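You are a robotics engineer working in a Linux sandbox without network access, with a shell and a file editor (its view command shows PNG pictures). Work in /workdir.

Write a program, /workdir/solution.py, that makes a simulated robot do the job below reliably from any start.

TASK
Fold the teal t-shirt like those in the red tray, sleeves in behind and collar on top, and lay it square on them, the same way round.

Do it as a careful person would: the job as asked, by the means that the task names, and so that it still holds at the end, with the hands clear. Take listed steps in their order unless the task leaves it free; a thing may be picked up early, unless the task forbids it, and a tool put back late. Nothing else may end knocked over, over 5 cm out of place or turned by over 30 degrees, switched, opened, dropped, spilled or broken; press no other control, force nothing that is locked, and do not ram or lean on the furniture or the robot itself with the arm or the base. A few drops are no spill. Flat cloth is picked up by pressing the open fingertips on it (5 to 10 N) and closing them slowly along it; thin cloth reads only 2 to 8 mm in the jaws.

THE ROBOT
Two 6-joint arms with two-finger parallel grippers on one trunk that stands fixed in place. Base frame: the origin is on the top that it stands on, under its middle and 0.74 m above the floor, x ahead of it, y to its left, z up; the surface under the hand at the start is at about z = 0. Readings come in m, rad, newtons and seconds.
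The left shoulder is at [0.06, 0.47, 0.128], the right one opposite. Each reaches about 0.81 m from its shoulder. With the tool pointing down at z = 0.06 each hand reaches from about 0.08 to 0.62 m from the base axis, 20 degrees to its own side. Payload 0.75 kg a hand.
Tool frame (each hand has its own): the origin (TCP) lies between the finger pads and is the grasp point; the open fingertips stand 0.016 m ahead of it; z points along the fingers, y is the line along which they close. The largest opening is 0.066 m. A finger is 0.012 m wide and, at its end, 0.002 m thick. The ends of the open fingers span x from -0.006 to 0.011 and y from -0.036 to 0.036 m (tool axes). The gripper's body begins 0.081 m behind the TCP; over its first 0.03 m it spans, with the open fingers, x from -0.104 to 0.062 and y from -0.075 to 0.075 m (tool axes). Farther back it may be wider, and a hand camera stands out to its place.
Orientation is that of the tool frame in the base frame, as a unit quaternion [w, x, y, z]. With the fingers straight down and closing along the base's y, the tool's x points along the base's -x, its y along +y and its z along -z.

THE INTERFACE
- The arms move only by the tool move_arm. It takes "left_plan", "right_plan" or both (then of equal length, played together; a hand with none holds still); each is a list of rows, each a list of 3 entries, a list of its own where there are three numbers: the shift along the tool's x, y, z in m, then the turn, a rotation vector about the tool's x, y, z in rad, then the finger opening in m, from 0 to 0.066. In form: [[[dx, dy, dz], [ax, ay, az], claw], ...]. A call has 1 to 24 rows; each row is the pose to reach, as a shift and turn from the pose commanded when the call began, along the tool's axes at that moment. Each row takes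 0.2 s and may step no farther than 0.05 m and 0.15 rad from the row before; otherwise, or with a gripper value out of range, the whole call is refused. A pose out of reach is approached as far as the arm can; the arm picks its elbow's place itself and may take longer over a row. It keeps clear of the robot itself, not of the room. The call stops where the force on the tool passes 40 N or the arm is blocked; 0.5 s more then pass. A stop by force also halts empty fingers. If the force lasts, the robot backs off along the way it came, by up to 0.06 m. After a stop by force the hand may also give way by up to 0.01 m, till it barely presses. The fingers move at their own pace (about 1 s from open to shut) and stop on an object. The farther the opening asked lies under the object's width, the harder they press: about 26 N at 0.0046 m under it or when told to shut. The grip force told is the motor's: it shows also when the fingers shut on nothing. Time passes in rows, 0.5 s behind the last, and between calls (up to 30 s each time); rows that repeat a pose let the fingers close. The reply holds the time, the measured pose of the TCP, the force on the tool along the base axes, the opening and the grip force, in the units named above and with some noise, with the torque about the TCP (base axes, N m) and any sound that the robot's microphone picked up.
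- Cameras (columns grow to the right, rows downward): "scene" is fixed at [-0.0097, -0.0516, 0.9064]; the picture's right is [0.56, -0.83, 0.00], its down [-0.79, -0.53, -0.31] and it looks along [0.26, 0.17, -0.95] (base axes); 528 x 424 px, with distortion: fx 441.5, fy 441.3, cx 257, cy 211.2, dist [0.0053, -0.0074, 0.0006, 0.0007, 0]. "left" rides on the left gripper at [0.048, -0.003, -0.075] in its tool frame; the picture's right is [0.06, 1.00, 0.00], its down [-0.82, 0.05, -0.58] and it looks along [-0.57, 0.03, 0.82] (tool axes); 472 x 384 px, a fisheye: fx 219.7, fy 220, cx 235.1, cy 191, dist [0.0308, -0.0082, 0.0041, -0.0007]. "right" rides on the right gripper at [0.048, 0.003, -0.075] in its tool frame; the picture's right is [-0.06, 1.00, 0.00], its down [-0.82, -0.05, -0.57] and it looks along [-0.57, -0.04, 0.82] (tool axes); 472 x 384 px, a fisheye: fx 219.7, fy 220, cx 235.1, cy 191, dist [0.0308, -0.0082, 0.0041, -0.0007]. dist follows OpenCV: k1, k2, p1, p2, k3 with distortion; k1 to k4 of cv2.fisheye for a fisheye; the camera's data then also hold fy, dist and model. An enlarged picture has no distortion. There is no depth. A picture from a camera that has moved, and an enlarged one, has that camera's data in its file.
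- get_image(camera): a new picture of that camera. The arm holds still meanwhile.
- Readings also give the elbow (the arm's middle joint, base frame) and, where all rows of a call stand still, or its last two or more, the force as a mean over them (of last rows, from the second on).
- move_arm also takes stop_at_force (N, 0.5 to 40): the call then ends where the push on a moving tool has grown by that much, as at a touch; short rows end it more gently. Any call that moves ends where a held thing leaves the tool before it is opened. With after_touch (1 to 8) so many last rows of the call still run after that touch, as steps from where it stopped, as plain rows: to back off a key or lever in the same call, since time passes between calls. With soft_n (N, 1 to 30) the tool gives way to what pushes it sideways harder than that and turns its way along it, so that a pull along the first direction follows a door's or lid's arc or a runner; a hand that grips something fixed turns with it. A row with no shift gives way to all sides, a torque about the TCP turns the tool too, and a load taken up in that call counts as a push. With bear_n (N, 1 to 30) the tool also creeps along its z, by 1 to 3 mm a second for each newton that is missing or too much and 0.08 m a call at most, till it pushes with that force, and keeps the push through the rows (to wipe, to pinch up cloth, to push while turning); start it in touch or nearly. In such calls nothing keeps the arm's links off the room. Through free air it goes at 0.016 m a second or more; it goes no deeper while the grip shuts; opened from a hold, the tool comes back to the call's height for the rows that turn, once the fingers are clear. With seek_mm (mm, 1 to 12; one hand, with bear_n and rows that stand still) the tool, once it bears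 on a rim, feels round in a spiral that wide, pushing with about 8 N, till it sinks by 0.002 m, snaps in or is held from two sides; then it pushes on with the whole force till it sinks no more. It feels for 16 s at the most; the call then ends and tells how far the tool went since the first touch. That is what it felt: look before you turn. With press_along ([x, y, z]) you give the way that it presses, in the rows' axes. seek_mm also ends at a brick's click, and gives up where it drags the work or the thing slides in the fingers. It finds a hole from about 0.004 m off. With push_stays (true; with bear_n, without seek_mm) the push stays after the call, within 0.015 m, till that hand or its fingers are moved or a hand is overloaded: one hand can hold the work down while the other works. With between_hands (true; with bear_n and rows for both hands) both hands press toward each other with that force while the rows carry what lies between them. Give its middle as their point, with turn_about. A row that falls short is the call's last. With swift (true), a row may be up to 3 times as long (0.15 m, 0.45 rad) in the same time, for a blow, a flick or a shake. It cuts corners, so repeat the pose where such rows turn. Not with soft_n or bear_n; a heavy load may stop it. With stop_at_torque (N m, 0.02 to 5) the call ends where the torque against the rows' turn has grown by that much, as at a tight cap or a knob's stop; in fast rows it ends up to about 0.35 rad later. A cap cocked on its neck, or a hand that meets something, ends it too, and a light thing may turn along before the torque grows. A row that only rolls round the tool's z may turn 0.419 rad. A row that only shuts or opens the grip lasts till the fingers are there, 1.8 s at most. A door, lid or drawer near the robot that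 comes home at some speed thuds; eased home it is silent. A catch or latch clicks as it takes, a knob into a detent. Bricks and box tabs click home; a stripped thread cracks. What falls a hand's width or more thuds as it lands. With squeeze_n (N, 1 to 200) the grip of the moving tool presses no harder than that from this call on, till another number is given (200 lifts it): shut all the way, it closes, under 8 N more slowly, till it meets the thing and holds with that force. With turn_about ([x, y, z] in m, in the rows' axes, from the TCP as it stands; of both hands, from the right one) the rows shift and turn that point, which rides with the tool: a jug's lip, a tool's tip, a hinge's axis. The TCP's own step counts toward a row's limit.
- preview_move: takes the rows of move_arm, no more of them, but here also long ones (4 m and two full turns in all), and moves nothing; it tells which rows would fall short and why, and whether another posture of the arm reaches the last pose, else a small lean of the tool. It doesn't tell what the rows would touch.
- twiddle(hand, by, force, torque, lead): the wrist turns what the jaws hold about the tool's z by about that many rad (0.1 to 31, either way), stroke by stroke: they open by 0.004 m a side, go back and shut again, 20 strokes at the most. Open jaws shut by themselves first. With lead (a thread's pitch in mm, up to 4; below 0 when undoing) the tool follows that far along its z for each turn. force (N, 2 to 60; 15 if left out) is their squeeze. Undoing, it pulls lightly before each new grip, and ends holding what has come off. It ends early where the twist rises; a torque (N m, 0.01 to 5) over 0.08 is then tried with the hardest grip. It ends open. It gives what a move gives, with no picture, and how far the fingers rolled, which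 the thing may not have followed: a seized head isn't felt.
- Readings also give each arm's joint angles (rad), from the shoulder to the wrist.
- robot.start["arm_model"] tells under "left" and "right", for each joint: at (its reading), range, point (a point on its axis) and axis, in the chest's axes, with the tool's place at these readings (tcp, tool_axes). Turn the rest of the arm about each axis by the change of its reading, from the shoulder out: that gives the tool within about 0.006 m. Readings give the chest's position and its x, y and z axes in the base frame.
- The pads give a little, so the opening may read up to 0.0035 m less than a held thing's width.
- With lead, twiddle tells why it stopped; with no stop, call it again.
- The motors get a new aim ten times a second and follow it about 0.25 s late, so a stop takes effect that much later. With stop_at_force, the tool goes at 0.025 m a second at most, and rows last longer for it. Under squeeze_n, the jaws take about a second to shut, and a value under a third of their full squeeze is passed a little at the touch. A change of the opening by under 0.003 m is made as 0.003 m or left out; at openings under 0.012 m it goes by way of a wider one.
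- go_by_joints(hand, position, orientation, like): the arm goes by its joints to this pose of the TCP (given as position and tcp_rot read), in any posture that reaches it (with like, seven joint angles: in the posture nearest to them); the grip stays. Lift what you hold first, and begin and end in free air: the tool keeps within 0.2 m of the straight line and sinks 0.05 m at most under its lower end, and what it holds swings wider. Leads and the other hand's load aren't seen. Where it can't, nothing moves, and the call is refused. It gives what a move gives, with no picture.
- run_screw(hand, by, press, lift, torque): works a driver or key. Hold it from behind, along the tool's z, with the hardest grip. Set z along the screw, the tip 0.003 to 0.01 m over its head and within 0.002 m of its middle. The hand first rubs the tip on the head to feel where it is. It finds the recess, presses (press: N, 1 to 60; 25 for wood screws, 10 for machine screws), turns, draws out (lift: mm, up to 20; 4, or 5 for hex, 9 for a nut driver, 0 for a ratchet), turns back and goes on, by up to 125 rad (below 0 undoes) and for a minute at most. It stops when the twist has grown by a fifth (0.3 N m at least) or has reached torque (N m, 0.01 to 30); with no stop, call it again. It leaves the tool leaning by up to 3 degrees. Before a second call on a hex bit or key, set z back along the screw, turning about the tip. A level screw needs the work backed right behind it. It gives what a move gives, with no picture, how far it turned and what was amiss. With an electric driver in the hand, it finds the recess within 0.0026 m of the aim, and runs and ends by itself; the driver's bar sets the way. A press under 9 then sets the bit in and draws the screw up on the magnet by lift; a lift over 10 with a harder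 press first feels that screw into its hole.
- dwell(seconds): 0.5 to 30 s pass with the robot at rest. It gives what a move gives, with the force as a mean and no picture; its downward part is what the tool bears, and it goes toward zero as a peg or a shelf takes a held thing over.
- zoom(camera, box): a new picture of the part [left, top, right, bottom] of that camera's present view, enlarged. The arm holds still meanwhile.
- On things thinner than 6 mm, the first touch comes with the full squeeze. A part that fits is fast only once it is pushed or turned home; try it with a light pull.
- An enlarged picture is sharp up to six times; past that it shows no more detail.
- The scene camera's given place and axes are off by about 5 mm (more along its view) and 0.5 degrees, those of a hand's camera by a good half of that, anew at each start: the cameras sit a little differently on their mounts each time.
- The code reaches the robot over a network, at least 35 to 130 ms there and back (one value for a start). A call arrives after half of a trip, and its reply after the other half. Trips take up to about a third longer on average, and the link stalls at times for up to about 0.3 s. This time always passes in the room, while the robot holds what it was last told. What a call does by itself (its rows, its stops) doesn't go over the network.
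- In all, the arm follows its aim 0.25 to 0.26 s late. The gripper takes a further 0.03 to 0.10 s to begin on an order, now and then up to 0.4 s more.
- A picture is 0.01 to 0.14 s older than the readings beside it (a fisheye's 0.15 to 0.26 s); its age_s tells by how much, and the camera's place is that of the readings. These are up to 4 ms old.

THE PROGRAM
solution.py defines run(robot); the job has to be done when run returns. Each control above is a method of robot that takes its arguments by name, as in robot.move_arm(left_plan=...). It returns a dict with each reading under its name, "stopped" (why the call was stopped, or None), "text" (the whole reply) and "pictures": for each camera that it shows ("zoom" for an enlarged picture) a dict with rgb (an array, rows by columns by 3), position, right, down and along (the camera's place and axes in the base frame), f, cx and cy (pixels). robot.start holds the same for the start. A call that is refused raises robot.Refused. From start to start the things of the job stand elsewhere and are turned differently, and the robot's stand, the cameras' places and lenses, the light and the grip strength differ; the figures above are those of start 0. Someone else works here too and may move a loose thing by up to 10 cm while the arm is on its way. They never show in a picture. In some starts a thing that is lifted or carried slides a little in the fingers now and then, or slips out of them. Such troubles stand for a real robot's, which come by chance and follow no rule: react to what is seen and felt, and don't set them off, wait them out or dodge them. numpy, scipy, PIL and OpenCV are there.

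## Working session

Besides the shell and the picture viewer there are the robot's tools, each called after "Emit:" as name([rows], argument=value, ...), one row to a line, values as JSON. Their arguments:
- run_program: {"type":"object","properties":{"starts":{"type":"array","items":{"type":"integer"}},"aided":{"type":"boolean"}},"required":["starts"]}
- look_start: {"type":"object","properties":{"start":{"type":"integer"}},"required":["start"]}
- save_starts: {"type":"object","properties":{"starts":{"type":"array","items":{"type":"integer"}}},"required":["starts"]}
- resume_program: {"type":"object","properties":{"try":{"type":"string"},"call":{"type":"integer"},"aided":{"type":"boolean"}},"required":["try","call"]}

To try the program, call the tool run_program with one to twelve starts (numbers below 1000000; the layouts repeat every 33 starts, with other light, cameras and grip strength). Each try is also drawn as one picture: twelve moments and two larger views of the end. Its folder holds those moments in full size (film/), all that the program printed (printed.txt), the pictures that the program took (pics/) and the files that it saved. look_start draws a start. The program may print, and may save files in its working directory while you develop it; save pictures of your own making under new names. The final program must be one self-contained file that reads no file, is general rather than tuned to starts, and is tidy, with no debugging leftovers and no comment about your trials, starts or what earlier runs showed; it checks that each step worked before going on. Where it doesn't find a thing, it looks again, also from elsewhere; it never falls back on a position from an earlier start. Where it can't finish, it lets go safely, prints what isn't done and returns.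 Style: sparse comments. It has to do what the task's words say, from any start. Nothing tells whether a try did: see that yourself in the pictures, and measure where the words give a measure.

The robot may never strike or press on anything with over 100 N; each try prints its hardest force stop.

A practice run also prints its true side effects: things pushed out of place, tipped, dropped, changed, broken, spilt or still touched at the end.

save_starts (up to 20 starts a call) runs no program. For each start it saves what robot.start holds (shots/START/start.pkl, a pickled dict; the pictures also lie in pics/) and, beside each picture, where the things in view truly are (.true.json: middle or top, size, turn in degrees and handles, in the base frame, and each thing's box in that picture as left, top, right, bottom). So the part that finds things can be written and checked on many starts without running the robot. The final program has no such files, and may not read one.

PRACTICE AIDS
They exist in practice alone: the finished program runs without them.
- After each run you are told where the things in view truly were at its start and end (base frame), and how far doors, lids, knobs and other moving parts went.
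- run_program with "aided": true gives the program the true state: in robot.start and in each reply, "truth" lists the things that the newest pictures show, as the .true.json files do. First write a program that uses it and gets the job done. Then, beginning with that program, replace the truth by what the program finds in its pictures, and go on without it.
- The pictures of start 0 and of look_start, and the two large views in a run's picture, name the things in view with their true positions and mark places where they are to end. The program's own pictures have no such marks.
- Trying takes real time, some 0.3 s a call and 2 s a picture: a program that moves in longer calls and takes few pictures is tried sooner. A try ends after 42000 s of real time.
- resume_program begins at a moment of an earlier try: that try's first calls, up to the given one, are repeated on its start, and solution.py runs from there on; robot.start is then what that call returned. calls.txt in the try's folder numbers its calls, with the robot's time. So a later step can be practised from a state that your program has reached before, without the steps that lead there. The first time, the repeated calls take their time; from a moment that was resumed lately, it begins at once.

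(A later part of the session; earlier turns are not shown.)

```bash
cd /workdir && cat src/hands.py src/job.py exp/e7.py
```

```text
SIDE = {"left": 1, "right": -1}
PARK = {"left": (0.25, 0.48, 0.2), "right": (0.25, -0.52, 0.2)}


class Setback(Exception):
    pass


class Hands(Arms):
    def picture(self, camera):
        reply = self.robot.get_image(camera=camera)
        picture = dict(reply["pictures"][camera])
        if camera in HANDS:
            picture["opening"] = self.width(camera)
        keep(self, dict(reply, pictures={camera: picture}), camera)  #DEV
        return picture

    def rise(self, hand, height):
        return at(self.aim[hand], max(self.aim[hand][2], height)), None, None

    def park(self, hands=HANDS):
        away = [hand for hand in hands if np.linalg.norm(self.aim[hand] - PARK[hand]) > 0.02]
        if away:
            self.move({hand: [self.rise(hand, 0.13), (PARK[hand], upright(0), None)] for hand in away})

    def peer(self, hand, spot, height=0.3):
        """A picture from the hand's camera, looking down on spot past the fingers."""
        yaw = heading(hand, spot)
        place = at(spot - 0.01 * along(yaw), height)
        rot = reaching(hand, place, upright(yaw))
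        place[:2] -= height * rot[:2, 2] / -rot[2, 2] * 0.6
        self.move({hand: [self.rise(hand, 0.15), (place, upright(yaw), 0.066)]})
        return self.picture(hand)

    def survey(self, height=0.004):
        self.park()
        view = View(self.picture("scene"), height)
        for _ in range(3):
            if len(view.cut) < 8:
                break
            spot = view.cut[np.argmin(np.linalg.norm(view.cut - view.cut.mean(axis=0), axis=1))]
            spot = spot + 0.03 * unit(spot - GRID[view.shape].mean(axis=0))
            hand = "left" if spot[1] > 0 else "right"
            self.park([other for other in HANDS if other != hand])
            view.add(self.peer(hand, spot))
        return view

    def pinch(self, view, spots, opening, floor=0.0, clear=0.08, lean=0.0, skew=0.0):
        """Pinches the cloth at each hand's (spot, closing line), aiming by the hands' cameras."""
        rots = {hand: pinch_pose(hand, *spots[hand], lean - SIDE[hand] * skew) for hand in spots}
        if any(rot is None for rot in rots.values()):
            raise Setback("the cloth is out of reach")
        self.park([hand for hand in HANDS if hand not in spots])
        tips = {hand: spots[hand][0] for hand in spots}

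        def tcp(hand, height):
            return at(tips[hand], floor + height) - rots[hand] @ TIP

        self.move({hand: [self.rise(hand, floor + clear + 0.02), (tcp(hand, clear), rots[hand], opening),
                          (tcp(hand, 0.022 + 2 * (view.height - floor)), None, None)] for hand in spots})
        for hand in spots:
            shift, agreement = shift_to_match(view.sign, self.picture(hand), tips[hand], view.height, 0.022, 0.036)
            log('  aim', hand, tips[hand], shift, round(float(agreement), 2))  #DEV
            if agreement < 0.55:
                raise Setback("the cloth is not where it was seen")
            # The soft joints trail sideways as they did on the way, and give outward under the press.
            out, lag = along(heading(hand, tips[hand])), (self.place(hand) - self.aim[hand])[:2]
            tips[hand] = tips[hand] + shift - 0.6 * (lag - out * (lag @ out)) - 0.004 * out
        self.move({hand: [(tcp(hand, 0.012), None, None), (tcp(hand, -0.005), None, None)] for hand in spots}, step=0.015)
        light = [hand for hand in spots if self.place(hand)[2] - self.aim[hand][2] < 0.0065]
        if light:
            self.move({hand: [(tcp(hand, -0.009), None, None)] for hand in light})
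        self.grip(spots, 0.0)
        empty = [hand for hand in spots if not self.holding([hand])]
        if empty:
            self.move({hand: [(tcp(hand, 0.02), None, None)] for hand in empty})
            self.grip(empty, opening + 0.016)
            self.move({hand: [(tcp(hand, -0.008), None, None)] for hand in empty}, step=0.015)
            self.grip(empty, 0.0)
        for hand in spots: shot(self, hand, 'shut')  #DEV
        if not self.holding(spots):
            raise Setback("the fingers shut on nothing")
        return {hand: self.place(hand)[:2] + (rots[hand] @ TIP)[:2] - spots[hand][0] for hand in spots}

    def holding(self, hands):
        return all(0.0008 < self.width(hand) for hand in hands)

    def carry(self, ways, step=0.047, **options):
        """Moves the fingertips through (place, orientation) with the cloth in them."""
        rows = {}
        for hand, way in ways.items():
            rot, rows[hand] = self.rot[hand], []
            for place, turn in way:
                rot = rot if turn is None else turn
                rows[hand].append((place - reaching(hand, place - rot @ TIP, rot) @ TIP, rot, None))
        if not self.move(rows, step, **options) or not self.holding(ways):
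            raise Setback("the cloth slipped")

    def tip(self, hand):
        return self.aim[hand] + self.rot[hand] @ TIP

    def release(self, hands, opening=0.024, stroke=None):
        """Opens the fingers; a stroke outward then lays the pinched edge flat."""
        self.grip(hands, opening)
        if stroke is not None:
            self.move({hand: [(self.aim[hand] + at(stroke, 0), None, None)] for hand in hands}, step=0.015)


FOLD = 0.092
BITE, JAWS = 0.024, 0.032
GRAB = np.array([0.08, 0.142])


def by_side(first, second):
    """Deals two things, each beginning with a place, to the left and the right hand."""
    return dict(zip(HANDS, sorted((first, second), key=lambda thing: -thing[0][1])))


def nearer(p):
    return "left" if p[1] > 0 else "right"


def arc(start, end, rise, low):
    return [(at(start + (end - start) * (1 - np.cos(t)) / 2, low * t / np.pi + rise * np.sin(t)), None)
            for t in np.linspace(0, np.pi, 9)[1:]]


def abreast(frame, gap, way, inward=0.0, lean=0.0):
    """Both hands' ways, a gap apart, through (up, height) over the frame's middle line."""
    yaw = wrap(frame.turn, np.pi)
    return {hand: [(at(frame.point((0, up)) + SIDE[hand] * gap / 2 * along(yaw + np.pi / 2), z),
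                    upright(yaw - SIDE[hand] * inward, lean)) for up, z in way] for hand in HANDS}


def side_edge(view, frame, side, up):
    return side * frame.local(view.edge(frame.point((0, up)), side * frame.across))[0]


class Job(Hands):
    tray = home = None

    def find_tray(self):
        """Finds the tray anew, with its frame pointing to the pile's collars; gives the picture."""
        self.park()
        scene = self.picture("scene")
        spots = [(0.34, 0.3), (0.25, -0.25), (0.36, 0.0)]
        rim = rim_points(scene)
        if self.tray is not None:
            spots.insert(0, self.tray.origin)
        elif len(rim) > 60:
            spots.insert(0, cv2.minAreaRect(rim.astype(np.float32))[0])
        for spot in map(np.array, spots):
            for _ in range(3):
                self.park([hand for hand in HANDS if hand != nearer(spot)])
                frame, picture, share = fit_tray([self.peer(nearer(spot), spot, 0.37), scene])
                if frame is None:
                    break
                if share > (0.55 if self.tray is None else 0.4):
                    ends = [frame, Frame(frame.origin, frame.turn + np.pi)]
                    self.tray = max(ends, key=lambda end: neckline(picture, end, PILE_TOP)[0]
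                                    if self.tray is None else end.up @ self.tray.up)
                    terr(self.tray)  #DEV
                    return picture
                spot = frame.origin
        raise Setback("the red tray was not found")

    def slide_tray(self, goal):
        """Slides the tray to goal by the rim at its collar end."""
        for _ in range(6):
            picture, turn = self.find_tray(), wrap(goal.turn - self.tray.turn)
            if np.linalg.norm(goal.origin - self.tray.origin) < 0.022 and abs(turn) < 0.16:
                return picture
            hand, turn = nearer(self.tray.origin), np.clip(turn, -0.9, 0.9)
            grab = max(GRAB, GRAB * [-1, 1], key=lambda p: np.linalg.norm(self.tray.point(p) - SHOULDER[hand][:2]))
            rot = pinch_pose(hand, self.tray.point(grab), self.tray.up)
            if rot is None:
                break

            def pose(share, height, claw=None):
                frame = Frame(self.tray.origin + share * (goal.origin - self.tray.origin), self.tray.turn + share * turn)
                turned_rot = Rotation.from_rotvec([0, 0, share * turn]).as_matrix() @ rot
                return at(frame.point(grab), height) - turned_rot @ TIP, turned_rot, claw

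            self.move({hand: [pose(0, 0.14, 0.036), pose(0, 0.08)]})
            rim = rim_points(self.picture(hand))
            if len(rim) < 30 or np.percentile(np.abs(beyond(self.tray, TRAY, rim)), 60) > 0.016:
                continue
            self.move({hand: [pose(0, 0.03), pose(0, 0.001)]}, step=0.03)
            self.grip([hand], 0.0)
            if self.holding([hand]):
                self.move({hand: [pose(share, 0.006) for share in (0, 0.25, 0.5, 0.75, 1)]}, step=0.025)
                self.tray = Frame(goal.origin, self.tray.turn + turn)
            self.release([hand], 0.018)
        raise Setback("the tray could not be slid into place")

    def spread(self, view, y):
        """Lifts the heap by its two far ends, draws it taut and lays it away from the robot."""
        spots, cloth = [], GRID[view.shape]
        for end in find_ends(view):
            inward = unit(cloth[np.linalg.norm(cloth - end, axis=1) < 0.04].mean(axis=0) - end)
            spots.append((end + 0.024 * inward, along(angle(inward) + np.pi / 2)))
        self.pinch(view, by_side(*spots), 0.04, clear=0.13, lean=0.15)
        line, gap = Frame((0, y), 0), np.linalg.norm(spots[0][0] - spots[1][0])
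        self.carry(abreast(line, gap, [(0.26, 0.2), (0.17, 0.4)]))
        while gap < 0.425:
            gap += 0.04 if gap < 0.37 else 0.02
            self.carry(abreast(line, gap, [(0.17, 0.4)]))
            if np.linalg.norm(self.aim["left"] - self.aim["right"]) \
                    - np.linalg.norm(self.place("left") - self.place("right")) > 0.012:
                break
        self.carry(abreast(line, gap - 0.015, [(0.165, 0.35), (0.2, 0.28), (0.28, 0.18), (0.455, 0.014)]))
        self.release(HANDS, 0.04)

    def lay_flat(self, view, frame, lay):
        """Hangs the shirt by the corners of its hem and lays it down with the hem at lay."""
        outline, spots = frame.local(view.outline), []
        for side in (1, -1):
            corner = outline[np.argmax(outline @ [side, -1])]
            up = frame.local(view.edge(frame.point((corner[0] - side * 0.02, 0.05)), -frame.up))[1] + 0.008
            across = side_edge(view, frame, side, up + 0.02) - (0.021 - JAWS / 2)
            spots.append((frame.point((side * across, up)), frame.across))
        self.pinch(view, by_side(*spots), JAWS)
        gap = 2 * (HALF - 0.021) + 0.008
        if V['lay'] == 'old':
            self.carry(abreast(lay, gap, [(0.18, 0.2), (0.3, 0.475), (0.44, 0.445), (0.4, 0.345), (0.24, 0.155), (0.08, 0.035), (0.008, 0.008)]))
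        elif V['lay'] == 'high':
            self.carry(abreast(lay, gap, [(0.18, 0.2), (0.3, 0.51), (0.44, 0.49), (0.42, 0.41), (0.36, 0.32), (0.24, 0.17), (0.08, 0.04), (0.008, 0.008)]))
        else:
            self.carry(abreast(lay, gap, [(0.18, 0.2), (0.22, 0.51)]))
            self.carry(abreast(lay, gap, [(0.45, 0.47), (0.42, 0.38), (0.24, 0.14), (0.1, 0.05)]), step=0.11, swift=True)
            self.carry(abreast(lay, gap, [(0.008, 0.008)]))
        self.release(HANDS)

    def fold_side(self, view, frame, side, up):
        """Takes the side's edge at up and turns it over the fold line."""
        edge = side_edge(view, frame, side, up)
        start = frame.point((side * (edge - BITE + JAWS / 2), up))
        end = frame.point((side * (2 * FOLD - edge + BITE + 0.012), up + (0.06 * 2 * (edge - BITE - FOLD) if up > 0.2 else 0)))
        hand = "left" if side * frame.across[1] > 0 else "right"
        offset = self.pinch(view, {hand: (start, frame.across)}, JAWS)[hand]
        try:
            self.carry({hand: arc(self.tip(hand)[:2], end + offset, V['rise'] * np.linalg.norm(end - start), 0.014)}, step=0.035)
        finally:
            self.release([hand], 0.02)

    def fold_up(self, view, frame):
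        """Lays the hem on the shoulders."""
        strip, (width, _) = rectangle(view.outline, frame.turn)
        top = np.percentile(strip.local(view.outline)[:, 1], 99)
        spots = [(view.edge(strip.point((across, 0)), -strip.up) + (BITE - JAWS / 2) * strip.up, strip.up)
                 for across in (width / 2 - 0.024, 0.024 - width / 2)]
        spots = by_side(*spots)
        offsets = self.pinch(view, spots, JAWS, lean=0.48, skew=np.clip(2 * strip.origin[1], -0.22, 0.22))
        self.carry({hand: arc(self.tip(hand)[:2], strip.point((strip.local(spots[hand][0])[0], top - 0.055)) + offsets[hand],
                              0.14, 0.024) for hand in HANDS}, step=0.04)
        self.release(HANDS, 0.022, 0.025 * strip.up if V['stroke'] else None)

    def lay_on_pile(self, view, frame):
        """Lifts the bundle by its fold, so that it turns over as it is drawn onto the pile."""
        bundle, (width, length) = rectangle(view.outline, frame.turn)
        log('bundle', bundle.origin, np.degrees(bundle.turn), width, length)  #DEV
        if V['grasp'] == 'along':
            gap, inward, lean, last = width - 0.048, np.pi / 2, 0.55, -0.094
            spots = [(view.edge(bundle.point((across, 0)), -bundle.up) + 0.008 * bundle.up, bundle.up) for across in (gap / 2, -gap / 2)]
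        else:
            gap, inward, lean, last = width - 0.03, 0, 0, -0.098
            up = bundle.local(view.edge(bundle.origin, -bundle.up))[1] + 0.014
            spots = [(bundle.point((side * (side_edge(view, bundle, side, up + 0.015) - 0.005), up)), bundle.across) for side in (1, -1)]
        offsets = self.pinch(view, by_side(*spots), 0.04, lean=lean)
        ways = abreast(bundle, gap, [(-0.08, 0.06), (-0.01, 0.17), (0, PILE_TOP + 0.26)], inward, lean)
        self.carry({hand: [(p + at(offsets[hand], 0), rot) for p, rot in ways[hand]] for hand in HANDS}, step=0.04)
        shot(self, 'scene', 'air')  #DEV
        way = [(0.15, 0.26), (0.125, 0.19), (0.03, 0.13), (-0.055, 0.055), (last, 0.018)]
        self.carry(abreast(self.tray, gap, [(up, PILE_TOP + z) for up, z in way], inward, lean), step=0.035)
        for hand in HANDS: shot(self, hand, 'laid')  #DEV
        self.release(HANDS, 0.03, -0.025 * self.tray.up if V['stroke'] else None)

    def inspect(self, picture):
        view = View(picture, PILE_TOP + 0.012)
        shirt, size = rectangle(view.outline, self.tray.turn)
        log('INSPECT', self.tray.local(shirt.origin), np.degrees(wrap(shirt.turn - self.tray.turn)).round(1), size,
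            beyond(self.tray, PILE, view.outline).max().round(3), neckline(picture, self.tray, PILE_TOP + 0.02), len(view.cut), truth())

    def work(self):
        self.find_tray()
        self.home = self.tray
        side = np.sign(self.tray.origin[1])
        room = (side * self.tray.point(TRAY / 2 * [[1, 1], [1, -1], [-1, 1], [-1, -1]])[:, 1]).min()
        if self.tray.up[0] < 0:
            lay = Frame((0.11, side * np.clip(room - 0.255, -0.175, -0.1)), 0)
        else:
            lay = Frame((0.52, -side * 0.09), np.pi)
        if room - side * lay.origin[1] < 0.235:
            self.slide_tray(Frame((max(self.tray.origin[0], 0.33), lay.origin[1] + side * 0.39), lay.turn + np.pi))
        self.spread(look(self, 'heap', 0.008), lay.origin[1])
        view = look(self, 's1')
        frame, share = find_hem(view); log('hem', share)
        if share < 0.7: raise Setback('no hem')
        self.lay_flat(view, frame, lay)
        view = look(self, 's2')
        frame, share = find_hem(view); log('hem', share)
        if share < 0.7: raise Setback('no hem')
        frame = fit(view, frame, np.r_[HEM_PART, TOP_PART])
        ups = np.array([0.025, 0.1, 0.2, 0.29, 0.37])
        for s in (1, -1):
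            for i in range(3):
                edges = np.array([side_edge(view, frame, s, up) for up in ups]); log('  edges', s, edges)
                if edges.max() < FOLD + 0.028: break
                try: self.fold_side(view, frame, s, 0.29 if i == 0 else ups[np.argmax(edges)])
                except Setback as e: log('SETBACK', e)
                view = look(self, f'f{s}_{i}', 0.006)
        self.fold_up(view, frame)
        look(self, 'folded', 0.012)
        self.slide_tray(Frame((0.32, side * max(side * lay.origin[1] + 0.275, 0.15)), lay.turn + np.pi))
        self.lay_on_pile(look(self, 'bundle', 0.012), frame)
        self.inspect(self.find_tray())
        self.inspect(self.slide_tray(self.home))


V={}
def terr(fr):
    t=truth('tray')
    if t: log('  TRAY err',1000*(fr.origin-t['centre'][:2]),np.degrees(wrap(fr.turn-np.radians(t['yaw']+90))).round(1),t['centre'],t['yaw'])
def look(A,name,h=0.004):
    view=A.survey(h); log('LOOK',name,round(view.area,4),len(view.pictures),{k:v for k,v in (truth() or {}).items() if k in('own_corners','neck','top_z','lies_open')}); keep(A,{'pictures':{'scene':{k:v for k,v in view.pictures[0].items() if k!='masks'}},'truth':_D['truth']},'V'+name); _D['calls']-=1; return view
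def run(robot):
    A=Job(robot); T=robot.start['truth']; _D['truth']=T
    V.update(zip(('lay','rise','grasp','stroke'),{0.306:('old',.4,'along',0),0.257:('high',.4,'along',1),0.323:('swift',.4,'across',0),0.348:('high',.32,'across',1),0.324:('swift',.32,'along',0),0.225:('old',.4,'along',1)}[T[0]['centre'][0]])); log(V)
    try: A.work()
    except Setback as e:
        log('SETBACK',e,A.reading['text']); print('setback',e); A.grip(HANDS,0.04); look(A,'fail')
    A.park()
```

```bash
cd /workdir && ls runs/013_start28 && cat tmp/sh.py tmp/pk.py && rm -f tmp/v.png && python3 tmp/sh.py '013_start28,013_start29' 'V[sfb]*' 5 0.0016
```

```text
calls.txt
film
film.png
log.txt
pics
printed.txt
r001_scene.pkl
r002_left.pkl
r003_scene.pkl
r004_Vheap.pkl
r005_left.pkl
r006_right.pkl
r007_shut.pkl
r008_shut.pkl
r009_scene.pkl
r010_right.pkl
r011_Vs1.pkl
r012_left.pkl
r013_right.pkl
r014_shut.pkl
r015_shut.pkl
r016_scene.pkl
r017_right.pkl
r018_Vs2.pkl
r019_left.pkl
r020_shut.pkl
r021_scene.pkl
r022_right.pkl
r023_Vf1_0.pkl
r024_right.pkl
r025_shut.pkl
r026_scene.pkl
r027_Vf-1_0.pkl
r028_left.pkl
r029_right.pkl
r030_shut.pkl
r031_shut.pkl
r032_scene.pkl
r033_Vfolded.pkl
r034_scene.pkl
r035_left.pkl
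r036_left.pkl
r037_scene.pkl
r038_left.pkl
r039_left.pkl
r040_scene.pkl
r041_left.pkl
r042_left.pkl
r043_scene.pkl
r044_left.pkl
r045_scene.pkl
r046_Vbundle.pkl
r047_left.pkl
r048_right.pkl
r049_shut.pkl
r050_shut.pkl
r051_air.pkl
r052_laid.pkl
r053_laid.pkl
r054_scene.pkl
r055_left.pkl
r056_left.pkl
r057_left.pkl
r058_left.pkl
r059_scene.pkl
r060_left.pkl
r061_left.pkl
r062_left.pkl
r063_left.pkl
r064_left.pkl
r065_scene.pkl
r066_left.pkl
r067_left.pkl
r068_left.pkl
r069_left.pkl
r070_left.pkl
r071_left.pkl
r072_right.pkl
r073_right.pkl
r074_left.pkl
r075_left.pkl
r076_scene.pkl
r077_left.pkl
r078_Vfail.pkl
solution.py
import sys; sys.path.insert(0,'/workdir/tmp')
from rect import *
# usage: sh.py rundirglob pattern cols res [y0 y1]
run=sys.argv[1]; pat=sys.argv[2]; cols=int(sys.argv[3]); res=float(sys.argv[4]) if len(sys.argv)>4 else 0.002
k=dict(y0=float(sys.argv[5]),y1=float(sys.argv[6])) if len(sys.argv)>5 else {}
ims=[]
for r in run.split(','):
  for d in sorted(glob.glob(f'/workdir/runs/{r}'),key=lambda d:int(d.split('start')[-1])):
    fs=sorted(set(f for p in pat.split(',') for f in glob.glob(f'{d}/r*_{p}.pkl')))
    ims+=[draw(f,res=res,**k) for f in fs]
sheet(ims,cols,'/workdir/tmp/v.png'); print(len(ims))
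import sys,glob; sys.path.insert(0,'/workdir/tmp')
from rect import *
# pk.py cols scale run:a-b,c ...
ims=[]
for a in sys.argv[3:]:
    run,sel=a.split(':'); 
    for s in sel.split(','):
        if s[0].isdigit():
            lo,hi=(s.split('-')*2)[:2]; fs=[f for i in range(int(lo),int(hi)+1) for f in glob.glob(f'/workdir/runs/{run}/r{i:03d}_*.pkl')]
        else: fs=sorted(glob.glob(f'/workdir/runs/{run}/r*_{s}.pkl'))
        for f in fs:
            c,r=load(f); im=cv2.resize(c['rgb'][:,:,::-1],None,fx=float(sys.argv[2])*472/c['rgb'].shape[1],fy=float(sys.argv[2])*472/c['rgb'].shape[1],interpolation=cv2.INTER_AREA); cv2.putText(im,f.split('runs/')[1][:-4],(3,13),0,0.45,(255,255,255),1); ims.append(im)
sheet(ims,int(sys.argv[1]),'/workdir/tmp/v.png')
16
```

View /workdir/tmp/v.png

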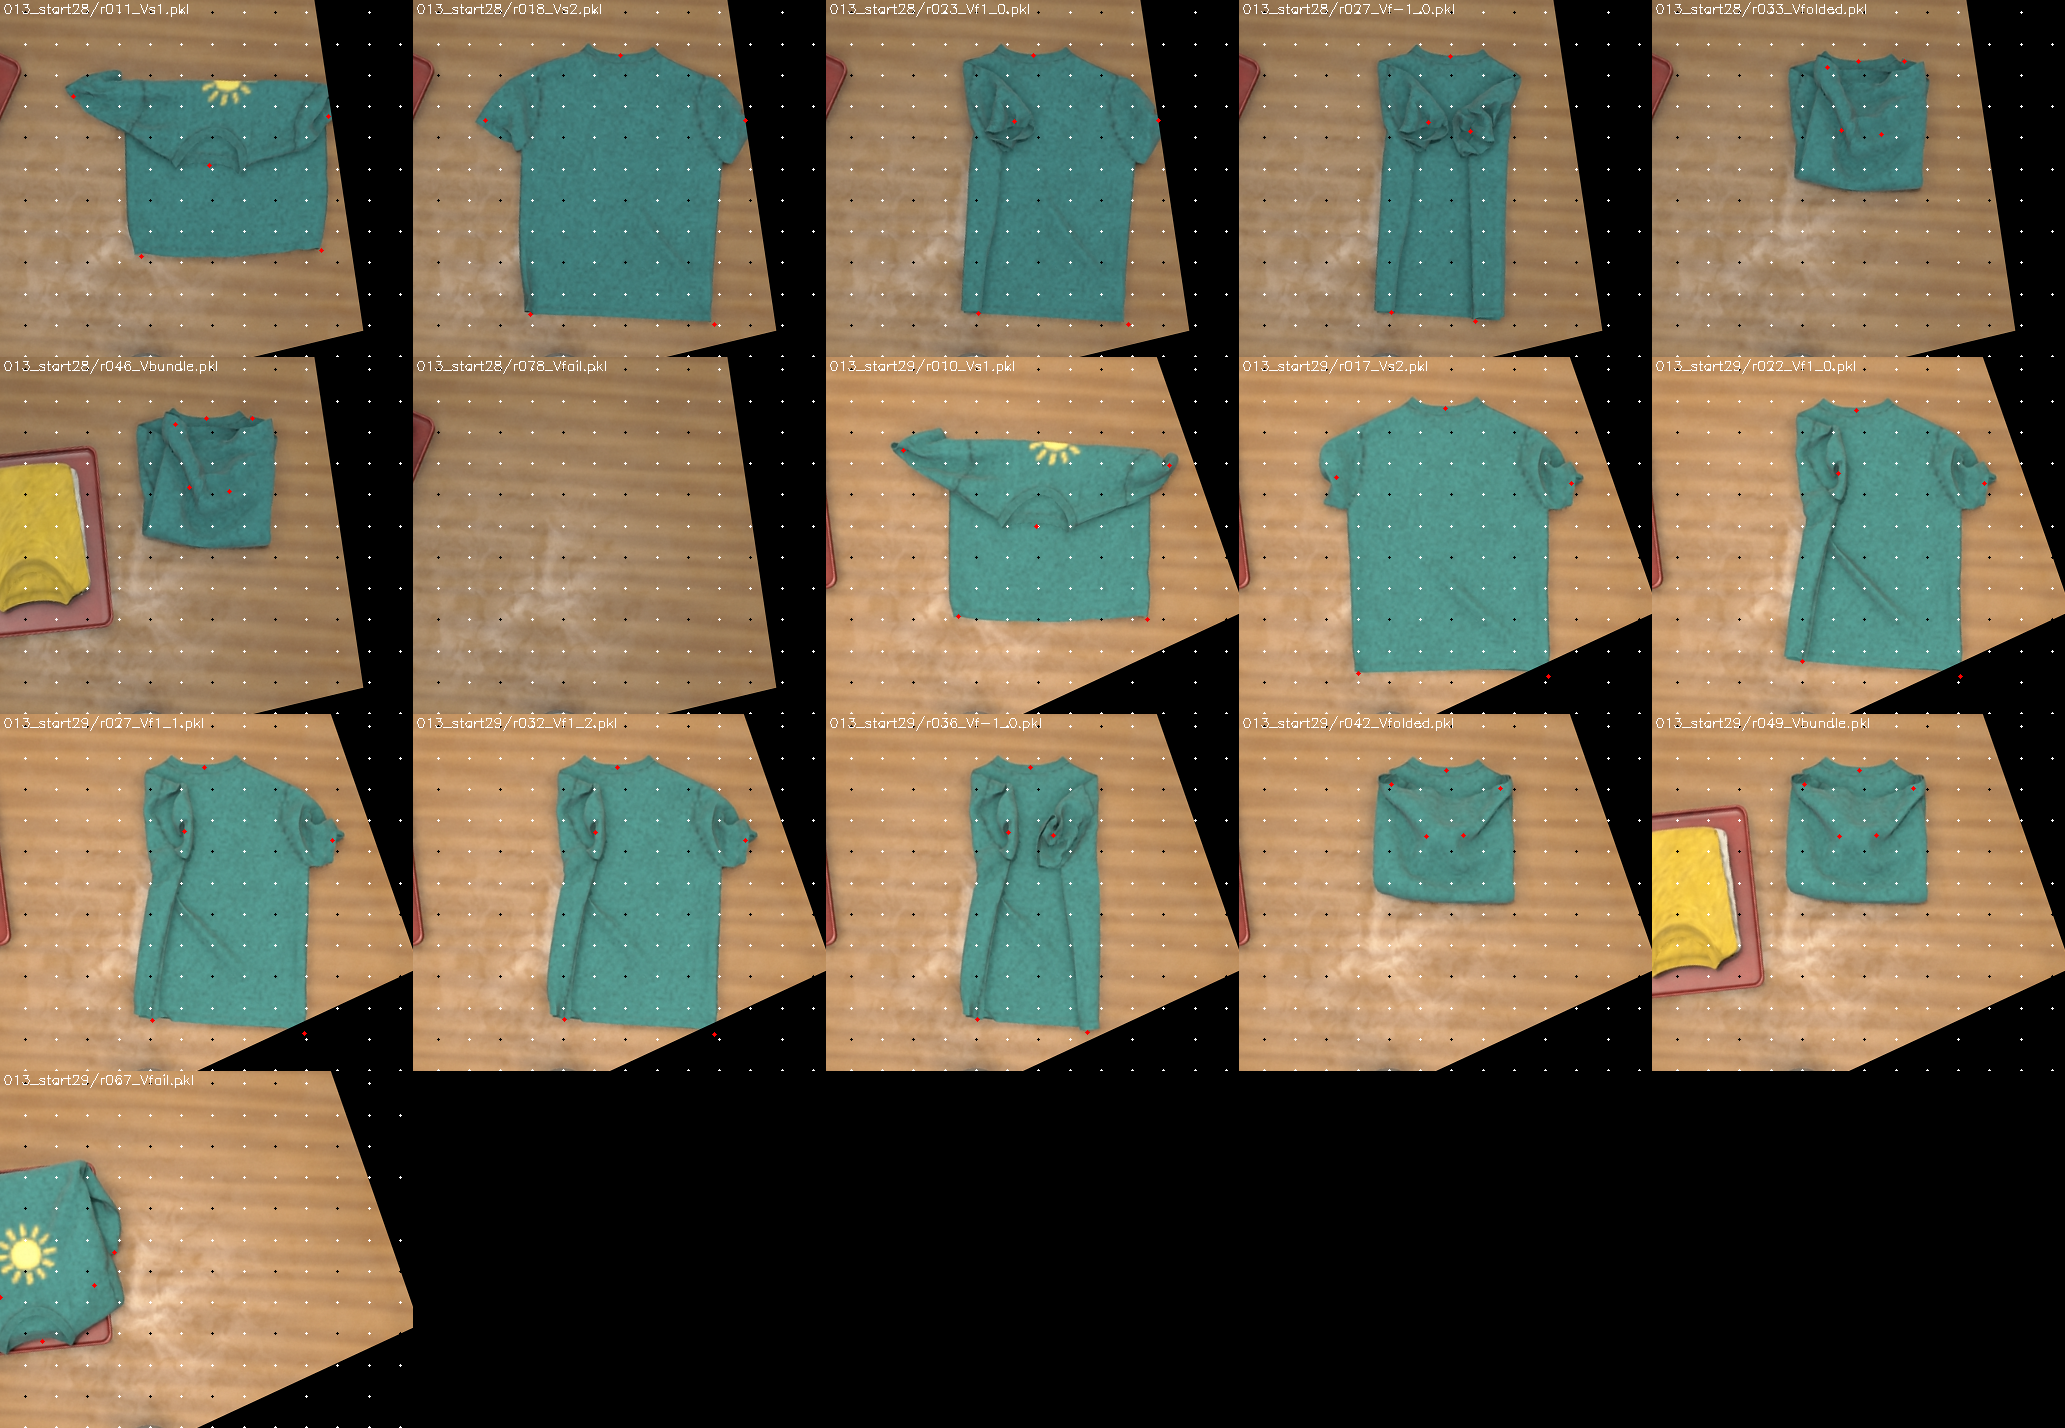

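```bash
cd /workdir && rm -f tmp/v.png && python3 tmp/pk.py 3 1.3 013_start28:47-55 && grep -n -A32 '^bundle' runs/013_start28/log.txt | cut -c1-260
```

```text
149:bundle [ 0.42  -0.089] -1.0090574410808029 0.20669754670310495 0.20181597007717333
150-  mv110 t=161.1 w=2195 n=13  | l [0.337, 0.001, 0.062] e[-1, 4, 0] r0 F[-2, 4, 1] g40.0/0 | r [0.326, -0.171, 0.067] e[1, 0, 5] r1 F[1, 0, 2] g40.1/0
151-  pic47 call111 left
152-  aim left [ 0.337 -0.008] [-0.004  0.002] 0.97
153-  pic48 call112 right
154-  aim right [ 0.324 -0.166] [-0.002 -0.002] 0.96
155-  mv113 t=162.7 w=2219 n=4  | l [0.334, 0.0, 0.019] e[3, -2, 8] r1 F[-1, 0, 6] g39.8/0 | r [0.324, -0.17, 0.025] e[5, 6, 14] r2 F[-1, -2, 14] g40.0/0
156-  mv114 t=165.1 w=2297 n=1  | l [0.335, 0.001, 0.019] e[5, -2, 8] r1 F[-1, 1, 6] g6.5/16 | r [0.326, -0.17, 0.025] e[7, 6, 14] r2 F[0, 1, 15] g12.1/11
157-  pic49 call115 shut
158-  pic50 call116 shut
159-  mv117 t=167.7 w=2376 n=9  | l [0.42, 0.001, 0.301] e[3, -2, -19] r3 F[2, -1, -2] g6.3/16 | r [0.416, -0.173, 0.322] e[-4, -1, 0] r1 F[-5, -3, -4] g5.9/14
160-  pic51 call118 air
161-  mv119 t=172.6 w=2478 n=21  | l [0.399, 0.287, 0.08] e[-6, -1, 0] r1 F[-4, 1, 2] g6.5/15 | r [0.42, 0.117, 0.084] e[0, 0, 5] r0 F[0, 1, 2] g5.9/14
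162-  pic52 call120 laid
163-  pic53 call121 laid
164-  mv122 t=174.0 w=2518 n=1  | l [0.401, 0.287, 0.08] e[-4, -1, 0] r1 F[-3, 2, 0] g30.4/0 | r [0.42, 0.118, 0.082] e[0, 1, 3] r1 F[1, 1, 1] g29.9/0
165-  mv123 t=177.8 w=2568 n=16  | l [0.25, 0.478, 0.196] e[-1, -2, -4] r1 F[0, 0, -1] g30.4/0 | r [0.247, -0.517, 0.194] e[-3, 3, -6] r1 F[-2, 0, -3] g29.9/0
166-  pic54 call124 scene
167-  mv125 t=180.0 w=2576 n=7  | l [0.29, 0.226, 0.369] e[-3, 3, -1] r0 F[-3, 3, -4] g66.1/0
168-  pic55 call126 left
169-  tray [0.322 0.194] 5.8 [-0.36   0.407  0.044 -0.082  0.012  0.169  0.213 -0.167 -0.04   0.082 -0.012  0.538] [145, 212] 0.3
170-  mv127 t=181.3 w=2582 n=1  | l [0.292, 0.223, 0.37] e[-3, 1, 0] r0 F[-3, 3, -4] g66.1/0
171-  pic56 call128 left
172-  tray [0.32  0.194] 5.8 [-0.492  0.414  0.035  0.038  0.022  0.117  0.208  0.012  0.003 -0.038 -0.022  0.557] [145, 212] 0.29
173-  mv129 t=182.4 w=2589 n=1  | l [0.292, 0.223, 0.37] e[-1, 1, 0] r0 F[0, 1, 0] g66.1/0
174-  pic57 call130 left
175-  tray [0.32  0.193] 5.8 [-0.529  0.341 -0.02  -0.     0.06   0.338  0.153 -0.048 -0.008  0.    -0.06   0.569] [144, 212] 0.29
176-  mv131 t=184.1 w=2595 n=3  | l [0.313, 0.317, 0.369] e[1, 0, -1] r0 F[4, -2, 4] g66.1/0
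177-  pic58 call132 left
178-  tray [0.32  0.195] 5.8 [-0.766  0.144 -0.136  0.019 -0.041  0.272  0.29  -0.013  0.043 -0.019  0.041  0.528] [266, 212] 0.54
179-  TRAY err [4.789 2.634] -0.2 [0.315, 0.192, 0.007] 96.0
180-INSPECT [-0.004 -0.023] -5.9 [0.196 0.224] 0.028 (np.float32(0.045771845), (np.float64(-0.024), np.float64(0.11200000000000004))) 40 {'name': 'teal t-shirt', 'centre': [0.348, 0.194, 0.059], 'corners': [[0.259, 0.306, 0.037], [0.244, 0.089, 0.05], [0.445, 
181-  mv133 t=186.4 w=2603 n=6  | l [0.25, 0.479, 0.2] e[0, -1, 1] r1 F[4, 0, 2] g66.1/0
```

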